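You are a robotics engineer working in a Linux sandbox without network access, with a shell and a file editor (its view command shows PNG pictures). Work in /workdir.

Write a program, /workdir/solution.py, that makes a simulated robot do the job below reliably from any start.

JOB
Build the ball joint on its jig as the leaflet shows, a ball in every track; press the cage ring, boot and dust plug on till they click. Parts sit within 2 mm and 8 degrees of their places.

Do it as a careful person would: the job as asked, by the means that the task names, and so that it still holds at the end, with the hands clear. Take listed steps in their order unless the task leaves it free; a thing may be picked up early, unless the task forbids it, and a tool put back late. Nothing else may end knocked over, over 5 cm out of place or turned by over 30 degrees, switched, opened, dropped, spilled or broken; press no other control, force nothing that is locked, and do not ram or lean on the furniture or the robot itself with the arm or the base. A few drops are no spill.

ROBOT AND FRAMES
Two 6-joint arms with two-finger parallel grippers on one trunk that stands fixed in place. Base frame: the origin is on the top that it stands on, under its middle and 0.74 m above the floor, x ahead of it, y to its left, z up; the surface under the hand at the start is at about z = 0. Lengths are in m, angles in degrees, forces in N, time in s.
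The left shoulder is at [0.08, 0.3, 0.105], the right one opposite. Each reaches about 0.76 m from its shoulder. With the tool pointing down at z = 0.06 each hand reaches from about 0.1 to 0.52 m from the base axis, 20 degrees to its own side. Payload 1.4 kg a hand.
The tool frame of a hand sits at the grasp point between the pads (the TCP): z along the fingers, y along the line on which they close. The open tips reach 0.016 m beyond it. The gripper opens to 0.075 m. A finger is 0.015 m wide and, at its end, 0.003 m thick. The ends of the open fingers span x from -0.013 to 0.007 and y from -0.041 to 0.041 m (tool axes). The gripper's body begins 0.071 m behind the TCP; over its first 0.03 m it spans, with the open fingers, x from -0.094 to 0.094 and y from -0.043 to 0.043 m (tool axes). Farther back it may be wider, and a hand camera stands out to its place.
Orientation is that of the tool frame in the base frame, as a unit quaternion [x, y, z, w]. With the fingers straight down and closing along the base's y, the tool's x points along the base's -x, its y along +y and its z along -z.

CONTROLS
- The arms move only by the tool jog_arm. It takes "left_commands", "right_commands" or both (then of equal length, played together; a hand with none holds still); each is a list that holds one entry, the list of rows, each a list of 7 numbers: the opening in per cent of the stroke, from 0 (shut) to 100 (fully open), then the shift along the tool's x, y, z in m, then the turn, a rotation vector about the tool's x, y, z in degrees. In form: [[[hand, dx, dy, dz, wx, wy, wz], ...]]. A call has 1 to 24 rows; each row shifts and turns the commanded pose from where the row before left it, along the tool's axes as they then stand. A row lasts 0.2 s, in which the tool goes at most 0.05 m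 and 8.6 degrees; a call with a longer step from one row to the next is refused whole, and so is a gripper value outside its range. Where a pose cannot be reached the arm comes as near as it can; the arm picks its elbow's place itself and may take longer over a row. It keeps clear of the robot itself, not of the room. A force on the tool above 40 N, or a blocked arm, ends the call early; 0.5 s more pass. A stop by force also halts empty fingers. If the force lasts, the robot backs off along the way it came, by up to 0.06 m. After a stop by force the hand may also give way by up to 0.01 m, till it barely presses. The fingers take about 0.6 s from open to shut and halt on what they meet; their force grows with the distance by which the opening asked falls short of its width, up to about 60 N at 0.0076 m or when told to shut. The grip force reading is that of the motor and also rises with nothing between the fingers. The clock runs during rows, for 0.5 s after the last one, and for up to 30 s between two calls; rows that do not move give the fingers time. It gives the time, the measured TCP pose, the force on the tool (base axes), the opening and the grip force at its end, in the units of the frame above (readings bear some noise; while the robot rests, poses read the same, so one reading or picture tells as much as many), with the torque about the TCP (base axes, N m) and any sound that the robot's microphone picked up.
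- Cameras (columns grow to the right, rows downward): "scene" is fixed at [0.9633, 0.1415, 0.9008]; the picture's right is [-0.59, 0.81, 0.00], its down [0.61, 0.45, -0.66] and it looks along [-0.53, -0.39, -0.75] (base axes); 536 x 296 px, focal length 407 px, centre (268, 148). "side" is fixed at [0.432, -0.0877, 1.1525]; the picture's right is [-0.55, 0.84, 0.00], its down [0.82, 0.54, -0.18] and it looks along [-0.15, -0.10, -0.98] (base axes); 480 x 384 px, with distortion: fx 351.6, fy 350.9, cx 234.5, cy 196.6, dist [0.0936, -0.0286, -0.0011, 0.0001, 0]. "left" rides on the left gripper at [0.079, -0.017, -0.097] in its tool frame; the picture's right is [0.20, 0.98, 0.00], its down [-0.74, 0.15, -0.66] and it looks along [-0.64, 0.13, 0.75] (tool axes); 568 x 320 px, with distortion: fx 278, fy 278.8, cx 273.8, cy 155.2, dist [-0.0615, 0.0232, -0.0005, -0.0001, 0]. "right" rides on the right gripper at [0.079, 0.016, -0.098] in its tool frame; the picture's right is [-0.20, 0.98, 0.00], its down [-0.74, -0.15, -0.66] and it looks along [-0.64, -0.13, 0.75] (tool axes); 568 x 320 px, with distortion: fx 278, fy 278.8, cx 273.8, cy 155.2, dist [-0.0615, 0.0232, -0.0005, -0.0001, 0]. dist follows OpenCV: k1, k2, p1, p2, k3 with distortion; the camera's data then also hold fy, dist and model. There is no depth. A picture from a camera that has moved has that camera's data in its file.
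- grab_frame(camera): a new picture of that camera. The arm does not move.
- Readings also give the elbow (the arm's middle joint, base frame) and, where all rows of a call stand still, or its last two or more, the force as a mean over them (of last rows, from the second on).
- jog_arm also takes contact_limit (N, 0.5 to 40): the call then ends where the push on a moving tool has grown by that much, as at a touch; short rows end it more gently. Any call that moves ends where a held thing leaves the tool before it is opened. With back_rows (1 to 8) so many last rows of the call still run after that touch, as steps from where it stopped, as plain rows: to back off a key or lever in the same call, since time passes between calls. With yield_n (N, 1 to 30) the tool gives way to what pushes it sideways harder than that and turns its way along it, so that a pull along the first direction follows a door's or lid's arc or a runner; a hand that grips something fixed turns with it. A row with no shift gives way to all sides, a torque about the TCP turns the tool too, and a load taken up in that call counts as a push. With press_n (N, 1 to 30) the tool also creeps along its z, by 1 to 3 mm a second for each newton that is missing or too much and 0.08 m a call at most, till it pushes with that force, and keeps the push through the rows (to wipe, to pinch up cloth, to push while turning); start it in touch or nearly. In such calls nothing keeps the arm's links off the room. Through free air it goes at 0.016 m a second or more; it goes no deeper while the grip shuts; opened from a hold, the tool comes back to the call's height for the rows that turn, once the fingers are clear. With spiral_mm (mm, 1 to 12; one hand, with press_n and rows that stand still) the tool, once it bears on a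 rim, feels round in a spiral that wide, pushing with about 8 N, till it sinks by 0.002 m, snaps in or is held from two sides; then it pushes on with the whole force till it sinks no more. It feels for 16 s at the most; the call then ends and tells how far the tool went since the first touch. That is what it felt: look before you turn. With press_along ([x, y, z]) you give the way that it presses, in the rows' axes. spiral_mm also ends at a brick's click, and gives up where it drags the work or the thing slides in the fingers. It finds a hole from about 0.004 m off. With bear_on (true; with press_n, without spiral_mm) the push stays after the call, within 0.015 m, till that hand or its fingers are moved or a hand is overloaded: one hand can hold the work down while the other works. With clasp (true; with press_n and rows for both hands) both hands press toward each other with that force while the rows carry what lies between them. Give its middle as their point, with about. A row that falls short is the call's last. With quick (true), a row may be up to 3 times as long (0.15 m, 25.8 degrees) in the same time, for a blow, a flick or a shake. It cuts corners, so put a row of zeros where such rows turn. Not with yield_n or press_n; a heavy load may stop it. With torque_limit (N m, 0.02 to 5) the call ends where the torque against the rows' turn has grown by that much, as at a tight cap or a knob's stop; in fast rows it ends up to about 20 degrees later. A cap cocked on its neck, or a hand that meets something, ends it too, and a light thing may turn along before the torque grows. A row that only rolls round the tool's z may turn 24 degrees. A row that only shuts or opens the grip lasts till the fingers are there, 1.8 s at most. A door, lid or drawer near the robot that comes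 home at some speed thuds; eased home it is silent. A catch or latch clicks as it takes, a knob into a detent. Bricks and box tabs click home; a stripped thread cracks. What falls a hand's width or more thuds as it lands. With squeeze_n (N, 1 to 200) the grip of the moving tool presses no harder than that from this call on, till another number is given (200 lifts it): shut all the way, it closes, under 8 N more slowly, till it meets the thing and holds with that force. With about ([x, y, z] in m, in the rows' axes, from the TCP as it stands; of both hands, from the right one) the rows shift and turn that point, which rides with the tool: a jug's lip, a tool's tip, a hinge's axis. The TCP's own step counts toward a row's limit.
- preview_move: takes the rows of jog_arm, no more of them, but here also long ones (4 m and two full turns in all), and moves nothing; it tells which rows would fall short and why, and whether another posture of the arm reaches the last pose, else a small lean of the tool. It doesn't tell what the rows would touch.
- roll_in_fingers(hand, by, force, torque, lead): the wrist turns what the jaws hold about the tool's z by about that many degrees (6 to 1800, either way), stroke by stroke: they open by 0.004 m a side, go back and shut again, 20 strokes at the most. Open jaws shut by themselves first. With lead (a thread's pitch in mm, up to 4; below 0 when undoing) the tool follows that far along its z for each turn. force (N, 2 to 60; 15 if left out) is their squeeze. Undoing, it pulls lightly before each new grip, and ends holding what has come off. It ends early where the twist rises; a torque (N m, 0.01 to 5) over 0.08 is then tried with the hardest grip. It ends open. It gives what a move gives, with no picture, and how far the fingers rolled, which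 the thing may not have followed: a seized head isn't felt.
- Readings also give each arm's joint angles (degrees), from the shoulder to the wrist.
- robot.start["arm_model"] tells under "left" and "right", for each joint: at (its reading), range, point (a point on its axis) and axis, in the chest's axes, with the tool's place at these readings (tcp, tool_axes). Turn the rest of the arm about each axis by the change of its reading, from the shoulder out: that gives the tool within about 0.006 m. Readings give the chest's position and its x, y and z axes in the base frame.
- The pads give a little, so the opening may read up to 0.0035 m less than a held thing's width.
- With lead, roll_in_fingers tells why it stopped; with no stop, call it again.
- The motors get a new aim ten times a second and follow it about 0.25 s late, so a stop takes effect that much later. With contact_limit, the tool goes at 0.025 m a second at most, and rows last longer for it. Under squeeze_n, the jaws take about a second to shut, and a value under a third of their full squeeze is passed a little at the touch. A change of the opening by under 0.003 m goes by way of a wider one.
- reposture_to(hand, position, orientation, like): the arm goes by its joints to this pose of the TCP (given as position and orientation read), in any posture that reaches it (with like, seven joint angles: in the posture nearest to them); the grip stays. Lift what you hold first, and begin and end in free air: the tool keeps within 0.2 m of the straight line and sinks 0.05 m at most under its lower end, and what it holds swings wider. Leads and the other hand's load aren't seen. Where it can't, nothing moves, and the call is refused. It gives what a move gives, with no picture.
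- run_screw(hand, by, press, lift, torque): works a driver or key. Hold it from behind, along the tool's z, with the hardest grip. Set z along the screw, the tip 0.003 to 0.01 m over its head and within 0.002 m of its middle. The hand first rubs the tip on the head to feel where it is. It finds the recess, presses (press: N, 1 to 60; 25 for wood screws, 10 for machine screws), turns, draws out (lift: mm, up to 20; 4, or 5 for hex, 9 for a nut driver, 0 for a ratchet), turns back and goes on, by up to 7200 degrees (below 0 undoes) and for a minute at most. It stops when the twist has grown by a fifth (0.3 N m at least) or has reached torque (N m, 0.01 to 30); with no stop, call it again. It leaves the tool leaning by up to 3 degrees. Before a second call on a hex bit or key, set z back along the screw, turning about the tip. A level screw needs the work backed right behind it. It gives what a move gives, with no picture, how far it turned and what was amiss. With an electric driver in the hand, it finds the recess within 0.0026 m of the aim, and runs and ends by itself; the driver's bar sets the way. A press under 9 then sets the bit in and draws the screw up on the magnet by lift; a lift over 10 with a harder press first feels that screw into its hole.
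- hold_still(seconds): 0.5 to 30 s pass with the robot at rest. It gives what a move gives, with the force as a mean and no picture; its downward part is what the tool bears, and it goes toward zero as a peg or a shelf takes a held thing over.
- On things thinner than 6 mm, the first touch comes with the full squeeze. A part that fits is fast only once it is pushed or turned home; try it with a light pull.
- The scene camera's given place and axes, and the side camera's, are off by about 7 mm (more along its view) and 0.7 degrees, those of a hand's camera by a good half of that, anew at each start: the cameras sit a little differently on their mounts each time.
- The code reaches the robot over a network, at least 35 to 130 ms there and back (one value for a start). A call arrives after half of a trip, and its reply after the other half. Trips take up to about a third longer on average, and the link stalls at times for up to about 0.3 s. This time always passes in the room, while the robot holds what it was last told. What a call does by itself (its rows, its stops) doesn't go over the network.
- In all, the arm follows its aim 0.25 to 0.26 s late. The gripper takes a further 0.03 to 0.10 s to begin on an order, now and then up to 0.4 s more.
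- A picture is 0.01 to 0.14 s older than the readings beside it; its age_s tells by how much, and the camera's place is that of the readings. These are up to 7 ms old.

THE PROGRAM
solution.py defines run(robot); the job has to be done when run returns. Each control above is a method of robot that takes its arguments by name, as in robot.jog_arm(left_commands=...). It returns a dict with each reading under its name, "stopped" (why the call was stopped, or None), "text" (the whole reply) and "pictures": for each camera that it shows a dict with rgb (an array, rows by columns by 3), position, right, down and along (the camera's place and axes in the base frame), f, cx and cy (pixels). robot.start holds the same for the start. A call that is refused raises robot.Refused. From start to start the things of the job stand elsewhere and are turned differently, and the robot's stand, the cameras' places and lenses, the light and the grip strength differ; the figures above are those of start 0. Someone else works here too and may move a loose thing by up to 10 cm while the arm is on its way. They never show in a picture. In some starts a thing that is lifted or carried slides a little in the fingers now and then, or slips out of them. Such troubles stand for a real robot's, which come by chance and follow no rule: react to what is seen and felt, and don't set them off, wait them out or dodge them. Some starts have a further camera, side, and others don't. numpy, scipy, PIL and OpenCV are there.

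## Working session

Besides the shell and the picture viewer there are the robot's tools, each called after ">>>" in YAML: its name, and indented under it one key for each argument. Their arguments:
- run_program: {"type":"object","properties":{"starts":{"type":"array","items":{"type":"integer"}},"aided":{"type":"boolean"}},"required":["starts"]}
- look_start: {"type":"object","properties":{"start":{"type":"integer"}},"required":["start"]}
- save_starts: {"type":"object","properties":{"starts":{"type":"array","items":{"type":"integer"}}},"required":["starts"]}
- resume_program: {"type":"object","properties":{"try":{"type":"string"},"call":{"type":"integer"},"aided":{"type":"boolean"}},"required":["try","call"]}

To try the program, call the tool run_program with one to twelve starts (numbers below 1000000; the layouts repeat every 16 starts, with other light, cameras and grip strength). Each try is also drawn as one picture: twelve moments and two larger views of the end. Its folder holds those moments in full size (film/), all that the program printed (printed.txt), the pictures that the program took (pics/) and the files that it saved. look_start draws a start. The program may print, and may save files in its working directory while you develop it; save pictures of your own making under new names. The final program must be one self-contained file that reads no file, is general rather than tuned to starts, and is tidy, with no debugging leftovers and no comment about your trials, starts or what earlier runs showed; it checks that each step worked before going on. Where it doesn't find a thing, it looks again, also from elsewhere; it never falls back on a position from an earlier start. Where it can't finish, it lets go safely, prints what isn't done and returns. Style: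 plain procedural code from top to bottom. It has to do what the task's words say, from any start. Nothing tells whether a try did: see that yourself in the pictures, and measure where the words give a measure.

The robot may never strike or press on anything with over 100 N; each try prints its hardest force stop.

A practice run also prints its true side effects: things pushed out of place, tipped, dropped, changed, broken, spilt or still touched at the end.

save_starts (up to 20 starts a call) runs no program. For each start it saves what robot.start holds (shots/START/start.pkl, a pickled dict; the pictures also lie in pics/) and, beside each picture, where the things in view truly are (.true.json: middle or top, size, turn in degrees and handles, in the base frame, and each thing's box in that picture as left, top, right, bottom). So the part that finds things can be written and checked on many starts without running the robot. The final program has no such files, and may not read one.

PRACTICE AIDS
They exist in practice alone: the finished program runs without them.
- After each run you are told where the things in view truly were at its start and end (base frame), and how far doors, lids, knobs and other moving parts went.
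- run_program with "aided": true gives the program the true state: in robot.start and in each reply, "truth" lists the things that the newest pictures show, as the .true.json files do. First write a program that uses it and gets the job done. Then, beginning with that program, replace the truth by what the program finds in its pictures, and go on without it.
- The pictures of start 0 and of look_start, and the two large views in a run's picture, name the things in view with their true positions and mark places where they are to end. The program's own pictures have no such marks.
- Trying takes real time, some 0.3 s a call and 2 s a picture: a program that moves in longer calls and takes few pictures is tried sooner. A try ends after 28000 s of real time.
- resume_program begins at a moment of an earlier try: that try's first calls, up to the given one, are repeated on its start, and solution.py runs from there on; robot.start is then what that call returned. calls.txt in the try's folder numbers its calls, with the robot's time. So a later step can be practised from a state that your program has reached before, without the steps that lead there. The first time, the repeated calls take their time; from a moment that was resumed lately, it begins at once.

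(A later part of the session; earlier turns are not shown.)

>>> run_program:
  starts: [0,3,6,14]
  aided: true

```text
start 0: the program ran to its end; ended at 43 s after 30 calls; force stops 0; side effects: none; picture: runs/015_start0/film.png
truly, at the start (base frame, m): outer race middle [0.179, -0.026, 0.013], turned -32.0 degrees; ball cage middle [0.103, 0.092, 0.009], turned 113.0 degrees; inner race middle [0.482, -0.084, 0.017], turned 26.0 degrees; steel ball middle [0.535, -0.151, 0.008], turned 123.0 degrees; steel ball middle [0.637, -0.135, 0.008], turned 61.0 degrees; cage ring middle [0.207, -0.194, 0.006], turned 121.0 degrees; rubber boot middle [0.454, 0.085, 0.035], turned -126.0 degrees; dust plug middle [0.386, -0.139, 0.015], turned -134.0 degrees; ball holder middle [0.565, -0.037, 0.005], turned 0.0 degrees; stepped jaw middle [0.719, 0.083, 0.012], turned 3.0 degrees; stepped jaw middle [0.719, 0.027, 0.012], turned -6.0 degrees; stepped jaw middle [0.719, -0.033, 0.012], turned 4.0 degrees
truly, at the end (base frame, m): outer race middle [0.178, -0.028, 0.013], turned -32.0 degrees; ball cage middle [0.103, 0.092, 0.009], turned 113.0 degrees; inner race middle [0.482, -0.084, 0.017], turned 26.0 degrees; steel ball middle [0.535, -0.151, 0.008], turned 123.0 degrees; steel ball middle [0.297, -0.145, 0.008], turned 9.0 degrees; steel ball middle [0.637, -0.135, 0.008], turned 61.0 degrees; steel ball middle [0.17, 0.059, 0.008], turned 82.0 degrees; steel ball middle [0.237, 0.082, 0.008], turned 37.0 degrees; cage ring middle [0.207, -0.194, 0.006], turned 121.0 degrees; rubber boot middle [0.454, 0.085, 0.035], turned -126.0 degrees; dust plug middle [0.386, -0.139, 0.015], turned -134.0 degrees; roller middle [-0.112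, -0.172, 0.016], turned 0.0 degrees; thumb nut middle [-0.145, -0.047, 0.007], turned -90.0 degrees; roller middle [-0.145, -0.172, 0.016], turned 0.0 degrees; ball holder middle [0.565, -0.037, 0.005], turned 0.0 degrees; roller middle [-0.178, -0.172, 0.016], turned 0.0 degrees
^^^^^^^
  File "/workdir/main.py", line 787, in send_commands
    raise Mishap("the %s arm was stopped (%s)" % (hand, reply["stopped"] or "out of reach"))
main.Mishap: the right arm was stopped (stopped in row 2 (right hand): the held thing left the tool; the commanded pose is now the measured one)

start 3: the program ran to its end; ended at 120 s after 97 calls; force stops 0; side effects: none; picture: runs/015_start3/film.png
truly, at the start (base frame, m): outer race middle [0.121, 0.047, 0.013], turned 48.0 degrees; ball cage middle [-0.064, 0.092, 0.009], turned -119.0 degrees; inner race middle [0.051, 0.144, 0.017], turned -156.0 degrees; steel ball middle [0.493, 0.284, 0.008], turned 49.0 degrees; steel ball middle [0.187, 0.352, 0.008], turned 60.0 degrees; steel ball middle [0.433, 0.264, 0.008], turned 171.0 degrees; steel ball middle [0.269, 0.28, 0.008], turned 63.0 degrees; steel ball middle [0.491, 0.385, 0.008], turned -134.0 degrees; steel ball middle [0.334, 0.2, 0.008], turned 139.0 degrees; cage ring middle [0.284, 0.138, 0.006], turned -86.0 degrees; rubber boot middle [0.224, 0.442, 0.035], turned -84.0 degrees; dust plug middle [0.119, 0.389, 0.015], turned -60.0 degrees; ball holder middle [0.355, 0.373, 0.005], turned 45.0 degrees; stepped jaw middle [0.461, 0.485, 0.012], turned 49.0 degrees; stepped jaw middle [0.418, 0.527, 0.012], turned 39.0 degrees; stepped jaw middle [0.378, 0.567, 0.012], turned 48.0 degrees
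truly, at the end (base frame, m): outer race middle [0.175, 0.221, 0.033], turned -15.0 degrees; ball cage middle [-0.064, 0.092, 0.009], turned -119.0 degrees; inner race middle [0.051, 0.144, 0.017], turned -156.0 degrees; steel ball middle [0.493, 0.284, 0.008], turned 49.0 degrees; steel ball middle [0.187, 0.352, 0.008], turned 60.0 degrees; steel ball middle [0.433, 0.264, 0.008], turned 171.0 degrees; steel ball middle [0.269, 0.28, 0.008], turned 63.0 degrees; steel ball middle [0.491, 0.385, 0.008], turned -134.0 degrees; steel ball middle [0.334, 0.2, 0.008], turned 139.0 degrees; cage ring middle [0.284, 0.138, 0.006], turned -86.0 degrees; rubber boot middle [0.224, 0.442, 0.035], turned -84.0 degrees; dust plug middle [0.119, 0.389, 0.015], turned -60.0 degrees; thumb nut middle [-0.14, -0.136, 0.007], turned -45.0 degrees; roller middle [-0.028, -0.201, 0.016], turned 45.0 degrees; roller middle [-0.052, -0.224, 0.016], turned 45.0 degrees; thumb nut middle [-0.19, -0.185, 0.007], turned -45.0 degrees
(job)
         ~~~~^^^^^
  File "solution.py", line 7, in body
    job['snap'](kind); fit_part(job,kind)
                       ~~~~~~~~^^^^^^^^^^
  File "/workdir/main.py", line 1987, in fit_part
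    raise Trouble("the %s could not be fitted" % kind)
main.Trouble: the ball cage could not be fitted

start 6: the program ran to its end; ended at 540 s after 424 calls; force stops 0; side effects: none; picture: runs/015_start6/film.png
truly, at the start (base frame, m): outer race middle [0.22, 0.473, 0.013], turned 157.0 degrees; ball cage middle [0.429, 0.049, 0.009], turned 180.0 degrees; inner race middle [0.176, 0.129, 0.017], turned -66.0 degrees; steel ball middle [0.306, 0.12, 0.018], turned 99.0 degrees; steel ball middle [0.231, 0.188, 0.018], turned 39.0 degrees; steel ball middle [0.411, -0.165, 0.008], turned -121.0 degrees; steel ball middle [0.118, 0.128, 0.008], turned 133.0 degrees; steel ball middle [0.33, 0.2, 0.018], turned -14.0 degrees; steel ball middle [0.382, 0.108, 0.008], turned -16.0 degrees; cage ring middle [0.406, 0.164, 0.006], turned -88.0 degrees; rubber boot middle [0.323, 0.036, 0.035], turned 180.0 degrees; dust plug middle [0.316, 0.402, 0.015], turned -179.0 degrees; stepped jaw middle [0.383, -0.219, 0.012], turned -87.0 degrees; stepped jaw middle [0.327, -0.219, 0.012], turned -96.0 degrees; stepped jaw middle [0.267, -0.219, 0.012], turned -86.0 degrees; leaflet middle [0.59, 0.073, 0.133], turned -90.0 degrees
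truly, at the end (base frame, m): outer race middle [0.283, 0.17, 0.033], turned 90.0 degrees; ball cage middle [0.283, 0.17, 0.034], turned 150.0 degrees; inner race middle [0.283, 0.17, 0.042], turned -90.0 degrees; steel ball middle [0.307, 0.184, 0.036], turned 144.0 degrees; steel ball middle [0.259, 0.183, 0.036], turned 44.0 degrees; steel ball middle [0.283, 0.143, 0.036], turned -134.0 degrees; steel ball middle [0.259, 0.157, 0.036], turned -119.0 degrees; steel ball middle [0.33, 0.2, 0.018], turned -14.0 degrees; steel ball middle [0.282, 0.197, 0.036], turned -90.0 degrees; cage ring middle [0.406, 0.164, 0.006], turned -88.0 degrees; rubber boot middle [0.323, 0.036, 0.035], turned 180.0 degrees; dust plug middle [0.316, 0.402, 0.015], turned -179.0 degrees; brake roller middle [0.128, 0.744, 0.016], turned -90.0 degrees; roller middle [0.128, 0.711, 0.016], turned -90.0 degrees; thumb nut middle [0.253, 0.715, 0.007], turned -180.0 degrees; roller middle [0.128, 0.678, 0.016], turned -90.0 degrees
 body(job)
         ~~~~^^^^^
  File "solution.py", line 7, in body
    job['snap'](kind); fit_part(job,kind)
                       ~~~~~~~~^^^^^^^^^^
  File "/workdir/main.py", line 1987, in fit_part
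    raise Trouble("the %s could not be fitted" % kind)
main.Trouble: the ball could not be fitted

start 14: the program ran to its end; ended at 161 s after 127 calls; force stops 0; side effects: none; picture: runs/015_start14/film.png
truly, at the start (base frame, m): outer race middle [0.005, -0.149, 0.013], turned 153.0 degrees; ball cage middle [0.104, 0.042, 0.009], turned 85.0 degrees; inner race middle [0.363, -0.116, 0.017], turned -62.0 degrees; steel ball middle [0.262, -0.277, 0.008], turned -79.0 degrees; steel ball middle [0.358, -0.547, 0.008], turned -139.0 degrees; steel ball middle [0.429, -0.347, 0.018], turned 22.0 degrees; steel ball middle [0.191, -0.214, 0.018], turned 13.0 degrees; steel ball middle [0.481, -0.233, 0.008], turned 175.0 degrees; steel ball middle [0.475, -0.286, 0.008], turned -48.0 degrees; cage ring middle [0.3, -0.044, 0.006], turned -129.0 degrees; rubber boot middle [0.174, -0.355, 0.035], turned -20.0 degrees; dust plug middle [0.351, -0.215, 0.015], turned 23.0 degrees; ball holder middle [0.373, -0.355, 0.005], turned -45.0 degrees; stepped jaw middle [0.527, -0.418, 0.012], turned -51.0 degrees; stepped jaw middle [0.485, -0.461, 0.012], turned -41.0 degrees; stepped jaw middle [0.567, -0.378, 0.012], turned -42.0 degrees
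truly, at the end (base frame, m): outer race middle [0.221, -0.175, 0.033], turned -45.0 degrees; ball cage middle [0.221, -0.174, 0.034], turned 16.0 degrees; inner race middle [0.221, -0.175, 0.042], turned -44.0 degrees; steel ball middle [0.262, -0.277, 0.008], turned -79.0 degrees; steel ball middle [0.358, -0.547, 0.008], turned -139.0 degrees; steel ball middle [0.191, -0.214, 0.018], turned 13.0 degrees; cage ring middle [0.3, -0.044, 0.006], turned -129.0 degrees; rubber boot middle [0.174, -0.355, 0.035], turned -20.0 degrees; dust plug middle [0.351, -0.215, 0.015], turned 23.0 degrees; ball holder middle [0.373, -0.355, 0.005], turned -45.0 degrees; stepped jaw middle [0.485, -0.461, 0.012], turned -41.0 degrees; leaflet middle [0.559, -0.057, 0.133], turned -45.0 degrees; stepped jaw middle [0.527, -0.418, 0.012], turned -51.0 degrees; stepped jaw middle [0.567, -0.378, 0.012], turned -42.0 degrees
s], pace)
    ~~~~~~~~~~~~~^^^^^^^^^^^^^^^^^^^^^^^^^^^^^^^^^^^^^^^^^^^^^^^^^^^^^^^^^^^^^^^^^^^^^^^
  File "/workdir/main.py", line 787, in send_commands
    raise Mishap("the %s arm was stopped (%s)" % (hand, reply["stopped"] or "out of reach"))
main.Mishap: the right arm was stopped (out of reach)
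```

```bash
cd /workdir; for s in 0 3 6 14; do echo "== $s"; grep 'trying\|SNAP\|missing\|down \|press\|seated' runs/015_start$s/out.txt | cut -c1-130 | awk '!seen[$0]++' | head -34; done; echo; sed -n '/SNAP.*outer/,$p' runs/015_start0/out.txt | cut -c1-140 | head -12; tail -8 runs/015_start0/calls.txt
```

```text
== 0
missing []
SNAP 19 outer race clock None
trying again: the outer race is not between the fingers
== 3
missing []
SNAP 19 outer race clock None
49  down [-1.22 -0.56 20.94] 0.0 tilt 0.7 of 18.8  
53     seated [-0.41 -0.12  0.4 ] -0.0 tilt 0.5 
SNAP 53 ball cage clock None
trying again: the left arm was stopped (out of reach)
== 6
missing []
SNAP 19 outer race clock None
39  down [-0.05 -0.53 20.74] -0.1 tilt 0.1 of 18.8  
43     seated [ 0.02 -0.19  0.45] -0.2 tilt 0.4 
SNAP 43 ball cage clock None
65  down [-0.04 -0.17 39.01] -0.0 tilt 0.4 of 38.6  
69     seated [-0.1  -0.28 -0.11] 0.1 tilt 0.1 
SNAP 69 inner race clock None
90  down [ 0.94 -1.89 25.93] 0.4 tilt 1.0 of 26.0  
94     seated [ 1.02 -1.3  -1.92] 0.2 tilt 0.3 
SNAP 94 ball clock None
117     seated [-1.61  0.15  5.27] -0.0 tilt 0.2 
SNAP 117 ball clock None
trying again: the ball is not where it was seen
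157     seated [-2.28  3.    3.77] -0.1 tilt 0.5 
SNAP 157 ball clock None
181     seated [ 0.19  1.48 -2.19] -0.0 tilt 0.2 
SNAP 181 ball clock None
212     seated [1.52 0.35 6.45] -0.0 tilt 0.2 
SNAP 212 ball clock None
260     seated [0.35 0.41 7.84] 0.0 tilt 0.1 
SNAP 260 ball clock None
== 14
missing []
SNAP 19 outer race clock None
44  down [ 0.34  0.25 21.01] 0.1 tilt 0.3 of 18.8  
48     seated [0.02 0.07 0.33] 0.3 tilt 0.2 
SNAP 48 ball cage clock None
85  down [-0.57  0.34 42.36] -0.3 tilt 0.5 of 40.6  
89  down [-0.41 -0.05 40.33] 0.1 tilt 0.0 of 40.6  
93     seated [-0.37  0.06  0.11] 0.1 tilt 0.2 
SNAP 93 inner race clock None
111  down [ 2.02 -0.2  24.93] 0.3 tilt 1.4 of 24.0  
115     seated [ 1.26  0.09 -1.29] 1.1 tilt 0.4 
SNAP 115 ball clock None
trying again: the right arm was stopped (out of reach)

SNAP 19 outer race clock None
22 #7 outer race 0.58 382 [187.8  -20.06   1.86] y-1.0 t0.5 TRUE c [179. -26.  13.] d [8.78 5.83 1.86] yaw -2.0 tilt 0
24 #8 outer race 0.60 370 [186.58 -20.39  -0.4 ] y-1.0 t0.3 TRUE c [179. -26.  13.] d [ 7.58  5.53 -0.4 ] yaw -2.0 tilt 0
26 #9 outer race 0.62 346 [187.24 -20.61  -0.46] y-0.9 t0.4 TRUE c [179. -26.  13.] d [ 8.21  5.3  -0.46] yaw -2.0 tilt 0
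trying again: the outer race is not between the fingers
Traceback (most recent call last):
  File "/workdir/main.py", line 1976, in fit_part
    hand, spot = take(job, kind)
                 ~~~~^^^^^^^^^^^
  File "/workdir/main.py", line 1780, in take
    check_held(job, hand, look(job, hand))
    ~~~~~~~~~~^^^^^^^^^^^^^^^^^^^^^^^^^^^^
23 37.6 s jog_arm
24 37.7 s grab_frame
25 39.2 s jog_arm
26 39.3 s grab_frame
27 40.5 s jog_arm
28 42.1 s jog_arm
29 42.2 s grab_frame
30 43.2 s jog_arm
```

```bash
cd /workdir; ls; ls src; wc -l src/*
```

```text
__pycache__
build.sh
dev.py
dev2.py
ed.py
ex_lib.py
ex_vis.py
fit_arm.py
fit_fing.py
fit_fing0.py
fit_jig.py
fit_jig2.py
fit_parts.py
kin0.py
main.py
montage.py
pics
runs
shots
show.py
solution.py
src
start0
t_ball0.py
t_ball1.py
t_ball2.py
t_ball3.py
t_ball4.py
t_bare.py
t_blue.py
t_bundle0.py
t_bundle0b.py
t_bundle1.py
t_bundle2.py
t_calib.py
t_chart.py
t_data.py
t_gauge.py
t_gauge2.py
t_lay2.py
t_layout.py
t_parts.py
t_parts2.py
t_plan.py
t_rec.py
t_stiff.py
t_views.py
tmp
p01_head.py
p02_kin.py
p03_shapes.py
p04_vision.py
p05_calib.py
p06_motion.py
p07_plan.py
p08_jig.py
p09_survey.py
p10_grasp.py
p11_take.py
p12_place.py
p13_job.py
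   91 src/p01_head.py
   82 src/p02_kin.py
  160 src/p03_shapes.py
  249 src/p04_vision.py
  128 src/p05_calib.py
  129 src/p06_motion.py
  170 src/p07_plan.py
  197 src/p08_jig.py
  277 src/p09_survey.py
  143 src/p10_grasp.py
  158 src/p11_take.py
  162 src/p12_place.py
   80 src/p13_job.py
 2026 total
```

```bash
cd /workdir; cat src/p01*.py src/p02*.py src/p03*.py
```

```text
"""Build the ball joint on its jig: outer race, ball cage, inner race, six balls, cage ring, boot, dust plug.

The hand cameras find each part by fitting its known edges to a picture. The jig serves as the
target against which the arms' readings are corrected. Lengths are in m, angles in radians unless
a name says otherwise, and poses are 4 x 4 matrices.
"""
import cv2
import numpy as np
from scipy import ndimage
from scipy.spatial.transform import Rotation

MM = 0.001
DEG = np.pi / 180
SIXTH = np.pi / 3
SIDE = {"left": 1.0, "right": -1.0}
OTHER = {"left": "right", "right": "left"}


class Trouble(Exception):
    """The job cannot go on; the message says why."""


class Mishap(Trouble):
    """A step did not work out, but may if it is tried again."""


# ---------------------------------------------------------------- poses

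def turn(axis, angle):
    """Pose, or stack of poses, turned about the x, y or z axis."""
    angle = np.asarray(angle, float)
    i, j = {"x": (1, 2), "y": (2, 0), "z": (0, 1)}[axis]
    pose = np.tile(np.eye(4), angle.shape + (1, 1))
    pose[..., i, i] = pose[..., j, j] = np.cos(angle)
    pose[..., j, i] = np.sin(angle)
    pose[..., i, j] = -np.sin(angle)
    return pose


def shift(x=0.0, y=0.0, z=0.0):
    pose = np.eye(4)
    pose[:3, 3] = x, y, z
    return pose


def step_to_pose(step):
    """Pose from a shift and a rotation vector."""
    pose = shift(*step[:3])
    pose[:3, :3] = Rotation.from_rotvec(step[3:]).as_matrix()
    return pose


def pose_to_step(pose):
    return np.r_[pose[:3, 3], Rotation.from_matrix(pose[:3, :3]).as_rotvec()]


def inverse(pose):
    return np.linalg.inv(pose)


def apply(pose, points):
    return np.asarray(points) @ pose[:3, :3].T + pose[:3, 3]


def wrap(angle, period=2 * np.pi):
    return (angle + period / 2) % period - period / 2


def yaw_of(pose):
    return np.arctan2(pose[1, 0], pose[0, 0])


def tilt_of(pose):
    return np.arccos(np.clip(pose[2, 2], -1, 1))


def upright(pose, z=None):
    """The same place and heading without any tilt."""
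    return shift(pose[0, 3], pose[1, 3], pose[2, 3] if z is None else z) @ turn("z", yaw_of(pose))


def pointing(heading, pitch=0.0):
    """Tool orientation: fingers down, camera facing the heading, the tips lifted forward by the pitch."""
    return turn("z", heading) @ turn("y", np.pi - pitch)


def spread(shift_mm, turn_deg):
    """Covariance of a pose from its standard deviations along and about the three axes."""
    return np.diag(np.r_[np.broadcast_to(shift_mm, 3) * MM, np.broadcast_to(turn_deg, 3) * DEG] ** 2)


# ---------------------------------------------------------------- the arms' geometry

UPPER_ARM, FOREARM, WRIST, TOOL = 0.264, (0.245, 0.06), 0.074, (0.044, 0.1662)
JOINT_RANGE = np.array([[-148, 173], [-88, 118], [2, 175], [-88, 88], [2, 178], [-118, 118]]) * DEG
STROKE = 0.075
TIP = 0.016


def shoulder(hand):
    return np.array([0.06, 0.3 * SIDE[hand], 0.105])


def link_poses(hand, joints):
    """Poses of upper arm, forearm, wrist and tool for one set of joint angles or a stack of them."""
    side, q = SIDE[hand], np.moveaxis(np.asarray(joints), -1, 0)
    upper = shift(*shoulder(hand)) @ turn("z", -side * q[0]) @ shift(0.02) @ turn("y", q[1])
    fore = upper @ shift(z=UPPER_ARM) @ turn("y", q[2] - np.pi / 2)
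    wrist = fore @ shift(FOREARM[0], 0, FOREARM[1]) @ turn("y", q[3] - np.pi / 2) @ shift(z=-WRIST)
    tool = wrist @ turn("x", side * (q[4] - np.pi / 2)) @ turn("z", side * q[5]) @ turn("y", np.pi)
    return upper, fore, wrist, tool @ shift(TOOL[0], 0, TOOL[1])


def tool_pose(hand, joints):
    return link_poses(hand, joints)[3]


def joints_for(hand, pose):
    """Joint angles for a tool pose or a stack of them; NaN where it is too far away."""
    side = SIDE[hand]
    wrist = (pose @ shift(-TOOL[0], 0, -TOOL[1]))[..., :3, 3] - shoulder(hand)
    heading = np.arctan2(wrist[..., 1], wrist[..., 0])
    local = turn("z", -heading) @ pose @ turn("y", np.pi)
    lean = np.arctan2(local[..., 0, 2], local[..., 2, 2])
    out = np.hypot(wrist[..., 0], wrist[..., 1]) - 0.02 + WRIST * np.sin(lean)
    up = wrist[..., 2] + WRIST * np.cos(lean)
    fore = np.hypot(*FOREARM)
    cos = (out ** 2 + up ** 2 - UPPER_ARM ** 2 - fore ** 2) / (2 * UPPER_ARM * fore)
    bend = np.arccos(np.where(abs(cos) <= 1, cos, np.nan))
    lift = np.arctan2(out, up) - np.arctan2(fore * np.sin(bend), UPPER_ARM + fore * cos)
    elbow = bend + np.arctan2(FOREARM[1], FOREARM[0])
    sway = np.pi / 2 - side * np.arcsin(np.clip(local[..., 1, 2], -1, 1))
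    roll = side * np.arctan2(local[..., 1, 0], local[..., 1, 1])
    return np.stack([-side * heading, lift, elbow, np.pi + lean - lift - elbow, sway, roll], -1)


def joint_room(joints):
    """Angle left to the nearest joint end, a nearly straight elbow counting as one; below 0 if out of reach."""
    room = np.minimum(joints - JOINT_RANGE[:, 0], JOINT_RANGE[:, 1] - joints).min(-1)
    return np.nan_to_num(np.minimum(room, joints[..., 2] - 24 * DEG), nan=-1.0)


def beads(start, end, count):
    """Spheres (x, y, z, radius in mm) in a row."""
    return np.linspace(start, end, count) * MM


def link_spheres(hand, opening):
    """Spheres that enclose upper arm, forearm, wrist and tool, each in its own frame."""
    tool = [beads((-44, 0, -170, 38), (-44, 0, -110, 38), 3), beads((20, 0, -135, 14), (60, 0, -112, 14), 3),
            beads((86, -17 * SIDE[hand], -106, 20), (86, -17 * SIDE[hand], -106, 20), 1)]
    for side in (-1, 1):
        y = side * opening / MM / 2
        tool += [beads((-78, side * 28, -86, 20), (-10, side * 28, -86, 20), 3),
                 beads((3, y + side * 1.3, 13, 3), (2, y + side * 3.7, -10, 4), 4),
                 beads((-4.5, y + side * 1.3, 13, 3), (-22, y + side * 3.7, -10, 4), 4),
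                 beads((-1, y + side * 7, -24, 8), (-6, y + side * 13, -54, 14), 3),
                 beads((-30, y + side * 7, -24, 8), (-78, y + side * 10, -70, 16), 4)]
    return [beads((0, 0, 60, 40), (0, 0, 264, 42), 6),
            np.vstack([beads((10, 0, 25, 42), (50, 0, 60, 42), 2), beads((95, 0, 60, 36), (245, 0, 60, 40), 5)]),
            beads((45, 0, 45, 34), (65, 0, 0, 38), 2), np.vstack(tool)]


def arm_spheres(hand, joints, opening, load=None):
    """Middles (postures, spheres, 3) and radii of the spheres of an arm and its load, and each one's link."""
    local = link_spheres(hand, opening)
    if load is not None:
        local[3] = np.vstack([local[3], load])
    poses = link_poses(hand, np.atleast_2d(joints))
    middles = [(pose[:, :3, :3] @ part[:, :3].T + pose[:, :3, 3:]).transpose(0, 2, 1) for pose, part in zip(poses, local)]
    return np.concatenate(middles, 1), np.vstack(local)[:, 3], np.repeat(range(4), [len(part) for part in local])


# ---------------------------------------------------------------- the shapes of jig and parts (mm)
#
# Each shape stands on z = 0. Lobes, bolt holes, cage fingers and hexagon corners lie on its x axis,
# ball tracks 30 degrees from it; the jig's label is on its -x side. A shape has
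#   edges   rows of a point and the edge's direction there
#   walls   cones (r0, z0, r1, z1) whose outline depends on the view
#   solid   tells which points lie inside it
#   hull    upright cylinders (x, y, radius, top) that enclose it
#   period  the turn after which it looks the same, 0 if it is round

def circle(radius, z, x=0.0, y=0.0, start=0.0, end=2 * np.pi):
    count = max(4, int(radius * (end - start) / 2.5), int((end - start) * 1.3))
    a = start + (np.arange(count) + 0.5) * (end - start) / count
    return np.c_[x + radius * np.cos(a), y + radius * np.sin(a), np.full(count, z), -np.sin(a), np.cos(a), 0 * a]


def line(start, end):
    start, span = np.array(start, float), np.subtract(end, start)
    count = max(2, int(np.linalg.norm(span) / 2.5))
    along = (np.arange(count)[:, None] + 0.5) / count
    return np.c_[start + along * span, np.tile(span / np.linalg.norm(span), (count, 1))]


def rectangle(x0, x1, y, z):
    corners = [(x0, -y, z), (x1, -y, z), (x1, y, z), (x0, y, z)]
    return np.vstack([line(corners[i - 1], corners[i]) for i in range(4)])


def sixfold(*edges):
    edges = np.vstack(edges)
    return np.vstack([np.c_[apply(t, edges[:, :3]), apply(t, edges[:, 3:])] for t in turn("z", np.arange(6) * SIXTH)])


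def hexagon(corner, z):
    return sixfold(line((corner, 0, z), (corner / 2, corner * np.sin(SIXTH), z)))


def tracked_wall(radius, pitch, track, top, outward):
    """Edges of a cylinder wall into which six ball tracks are cut."""
    land = SIXTH / 2 - np.arccos((radius ** 2 + pitch ** 2 - track ** 2) / (2 * radius * pitch))
    mouth = np.arccos((radius ** 2 - pitch ** 2 - track ** 2) / (2 * track * pitch))
    start, end = (-mouth, mouth) if outward else (mouth, 2 * np.pi - mouth)
    x, y = radius * np.cos(land), radius * np.sin(land)
    edges = [line((x, side * y, 0), (x, side * y, top)) for side in (-1, 1)]
    for z in (0, top):
        edges += [circle(radius, z, 0, 0, -land, land),
                  circle(track, z, pitch * np.cos(SIXTH / 2), pitch / 2, SIXTH / 2 + start, SIXTH / 2 + end)]
    return sixfold(*edges)


def folded(x, y):
    """Radius of points, and their x and y once turned and mirrored into the first 30 degrees."""
    radius, angle = np.hypot(x, y), abs(wrap(np.arctan2(y, x), SIXTH))
    return radius, radius * np.cos(angle), radius * np.sin(angle)


def off_track(u, v, pitch):
    return np.hypot(u - pitch * np.cos(SIXTH / 2), v - pitch / 2)


def revolved(profile, bore=-1.0):
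    """Solid of revolution from its outside (radius, height), bottom to top."""
    radii, heights = np.array(profile, float).T

    def solid(x, y, z):
        radius = np.hypot(x, y)
        return (radius > bore + 0.3) & (radius < np.interp(z, heights, radii, left=0, right=0) - 0.3)
    return solid


def jig_solid(x, y, z):
    radius, u, v = folded(x, y)
    post = (u + v * np.tan(SIXTH / 2) < np.interp(z, [42.5, 48.5], [8.9, 5.2])) & (z < 48.2)
    discs = radius < np.interp(z, [18.9, 19.0, 22.7, 24.5], [40.5, 27.9, 27.9, 26.2], right=0)
    return post | discs | (abs(x) < 54.9) & (abs(y) < 61) & (z < 9.2)


def outer_solid(x, y, z):
    radius, u, v = folded(x, y)
    return (z > 0) & (z < 25.5) & (radius > 29.05) & (radius < 39.2) & (off_track(u, v, 27.35) > 8.0)


def inner_solid(x, y, z):
    radius, u, v = folded(x, y)
    return (z > 0) & ((radius < 14.9) & (z < 32.7) | (z < 19.4) & (radius < 22.15) & (off_track(u, v, 27.9) > 8.2))


def cage_solid(x, y, z):
    radius, _, v = folded(x, y)
    width = np.interp(radius, [23.7, 27.85], [3.7, 5.8]) * np.interp(z, [14.3, 18.3], [1, 0.2], right=0)
    return (z > 0) & (radius > 23.9) & (radius < 27.65) & ((z < 2.5) | (v < width))


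def cage_finger():
    edges = [circle(27.85, 2.7, 0, 0, 0.215, SIXTH - 0.215), circle(23.7, 2.7, 0, 0, 0.164, SIXTH - 0.164)]
    for side in (-1, 1):
        for x, y, tip in ((27.2, 5.95, 27.75), (23.4, 3.85, 24.6)):
            edges += [line((x, side * y, 2.7), (x, side * y, 14.3)), line((x, side * y, 14.3), (tip, side, 18.5))]
    return np.vstack(edges)


def shape(edges, walls, solid, hull, period=0.0):
    hull = np.array(hull, float) * MM
    return {"edges": np.vstack(edges), "walls": walls, "solid": solid, "hull": hull, "period": period,
            "radius": (np.hypot(hull[:, 0], hull[:, 1]) + hull[:, 2]).max(), "height": hull[:, 3].max()}


SCREWS = [(x, y) for x in (-44.9, 44.9) for y in (-50.9, 50.9)]
BOOT_OUTSIDE = [(43.3, 0), (43.3, 7), (32.2, 8), (32.2, 22), (25, 29), (28.2, 33), (20.5, 39), (23.7, 43), (15.6, 49), (15.6, 69)]
SHAPES = {
    "jig": shape([rectangle(-55.15, 55.15, 61.3, 9.4), rectangle(-55.15, 55.15, 61.3, 0), circle(40.8, 19.2), circle(40.8, 9.9),
                  circle(28.2, 19.2), hexagon(5.55, 48.5), hexagon(9.2, 24.7),
                  sixfold(line((9.2, 0, 24.7), (9.2, 0, 42.5)), line((9.2, 0, 42.5), (5.55, 0, 48.5)))]
                 + [circle(4.35, 11.7, x, y) for x, y in SCREWS], [], jig_solid,
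                 [(0, 0, 60, 10), (0, 0, 41, 25), (0, 0, 9.2, 48.5)] + [(x, y, 9, 12.5) for x, y in SCREWS], np.pi),
    "outer race": shape([circle(39.5, 25.6), circle(39.5, 0), tracked_wall(28.85, 27.35, 7.8, 26, True),
                         sixfold(circle(1.9, 26, 34.05))], [(39.5, 0, 39.5, 26)], outer_solid, [(0, 0, 40, 26)], SIXTH),
    "ball cage": shape([circle(27.85, 0), circle(23.7, 0), sixfold(cage_finger())], [], cage_solid, [(0, 0, 28, 18.5)], SIXTH),
    "inner race": shape([circle(15.15, 32.9), circle(15.15, 19.6), hexagon(9.45, 34), tracked_wall(22.35, 27.9, 8.0, 19.6, False)],
                        [(15.15, 19.6, 15.15, 33)], inner_solid, [(0, 0, 22.5, 19.6), (0, 0, 15.2, 34)], SIXTH),
    "ball": shape([np.zeros((0, 6))], [], lambda x, y, z: x ** 2 + y ** 2 + (z - 7.5) ** 2 < 7.3 ** 2, [(0, 0, 7.5, 15)]),
    "cage ring": shape([circle(27.6, 0.6), circle(27.6, 11.2), circle(23.8, 11.2), circle(23.8, 0.6)], [(27.6, 1, 27.6, 11)],
                       revolved([(27.6, 0.6), (27.6, 11)], 23.8), [(0, 0, 27.8, 12)]),
    "boot": shape([circle(43.3, 0), circle(43.3, 7), circle(32.2, 16), circle(32.2, 22), circle(28.2, 33), circle(23.7, 43),
                   circle(15.6, 69), circle(11.1, 69)], [(15.6, 49, 15.6, 69)], revolved(BOOT_OUTSIDE),
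                  [(0, 0, 44, 8), (0, 0, 32.5, 25), (0, 0, 28.2, 36), (0, 0, 23.7, 46), (0, 0, 15.6, 69.5)]),
    "dust plug": shape([circle(14.85, 10.5), circle(14.85, 12.8), circle(7.4, 13), circle(7.4, 28.6)], [(7.4, 13, 7.4, 28.6)],
                       revolved([(10, 0), (10, 10.5), (14.85, 10.6), (14.85, 12.5), (7.4, 12.6), (7.4, 28.4)]),
                       [(0, 0, 15, 13), (0, 0, 7.5, 29)]),
}


def outline(kind, eye):
    """Edges (m) of a shape as they appear from an eye given in the shape's frame."""
    eye = eye / MM
    edges = [SHAPES[kind]["edges"]]
    facing = np.arctan2(eye[1], eye[0])
    for r0, z0, r1, z1 in SHAPES[kind]["walls"]:
        ratio = (r0 + (r1 - r0) * (eye[2] - z0) / (z1 - z0)) / np.hypot(eye[0], eye[1])
        for a in facing + np.array([-1, 1]) * np.arccos(np.clip(ratio, -1, 1)):
            edges.append(line((r0 * np.cos(a), r0 * np.sin(a), z0), (r1 * np.cos(a), r1 * np.sin(a), z1)))
    if kind == "ball":
        rim = circle(15, 0) * [0.5, 0.5, 1, 1, 1, 1]
        toward = turn("z", facing) @ turn("y", np.arctan2(np.hypot(eye[0], eye[1]), eye[2] - 7.5))
        edges.append(np.c_[apply(toward, rim[:, :3]) + [0, 0, 7.5], apply(toward, rim[:, 3:])])
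    return np.vstack(edges) * [MM, MM, MM, 1, 1, 1]


def finger_edges(hand, opening):
    """Outline (m) of the two open fingers as the hand's camera sees it, in the tool frame."""
    edges = []
    for side in (-1, 1):
        def at(x, out, z):
            return x, side * (opening / MM / 2 + out), z
        edges += [line(at(5.93, 2.62, 15.82), at(5.93, 7.43, -10.83)), line(at(5.93, 7.43, -10.83), at(5.93, 19.64, -40)),
                  line(at(5.93, 0, 15.82), at(5.93, 2.62, 15.82)), line(at(5.93, 0, 15.82), at(-7.28, 0, 15.82)),
                  line(at(-7.28, -0.08, 15.82), at(-49, 2.03, -33))]
    return np.vstack(edges) * [MM, MM, MM, 1, 1, 1]
```

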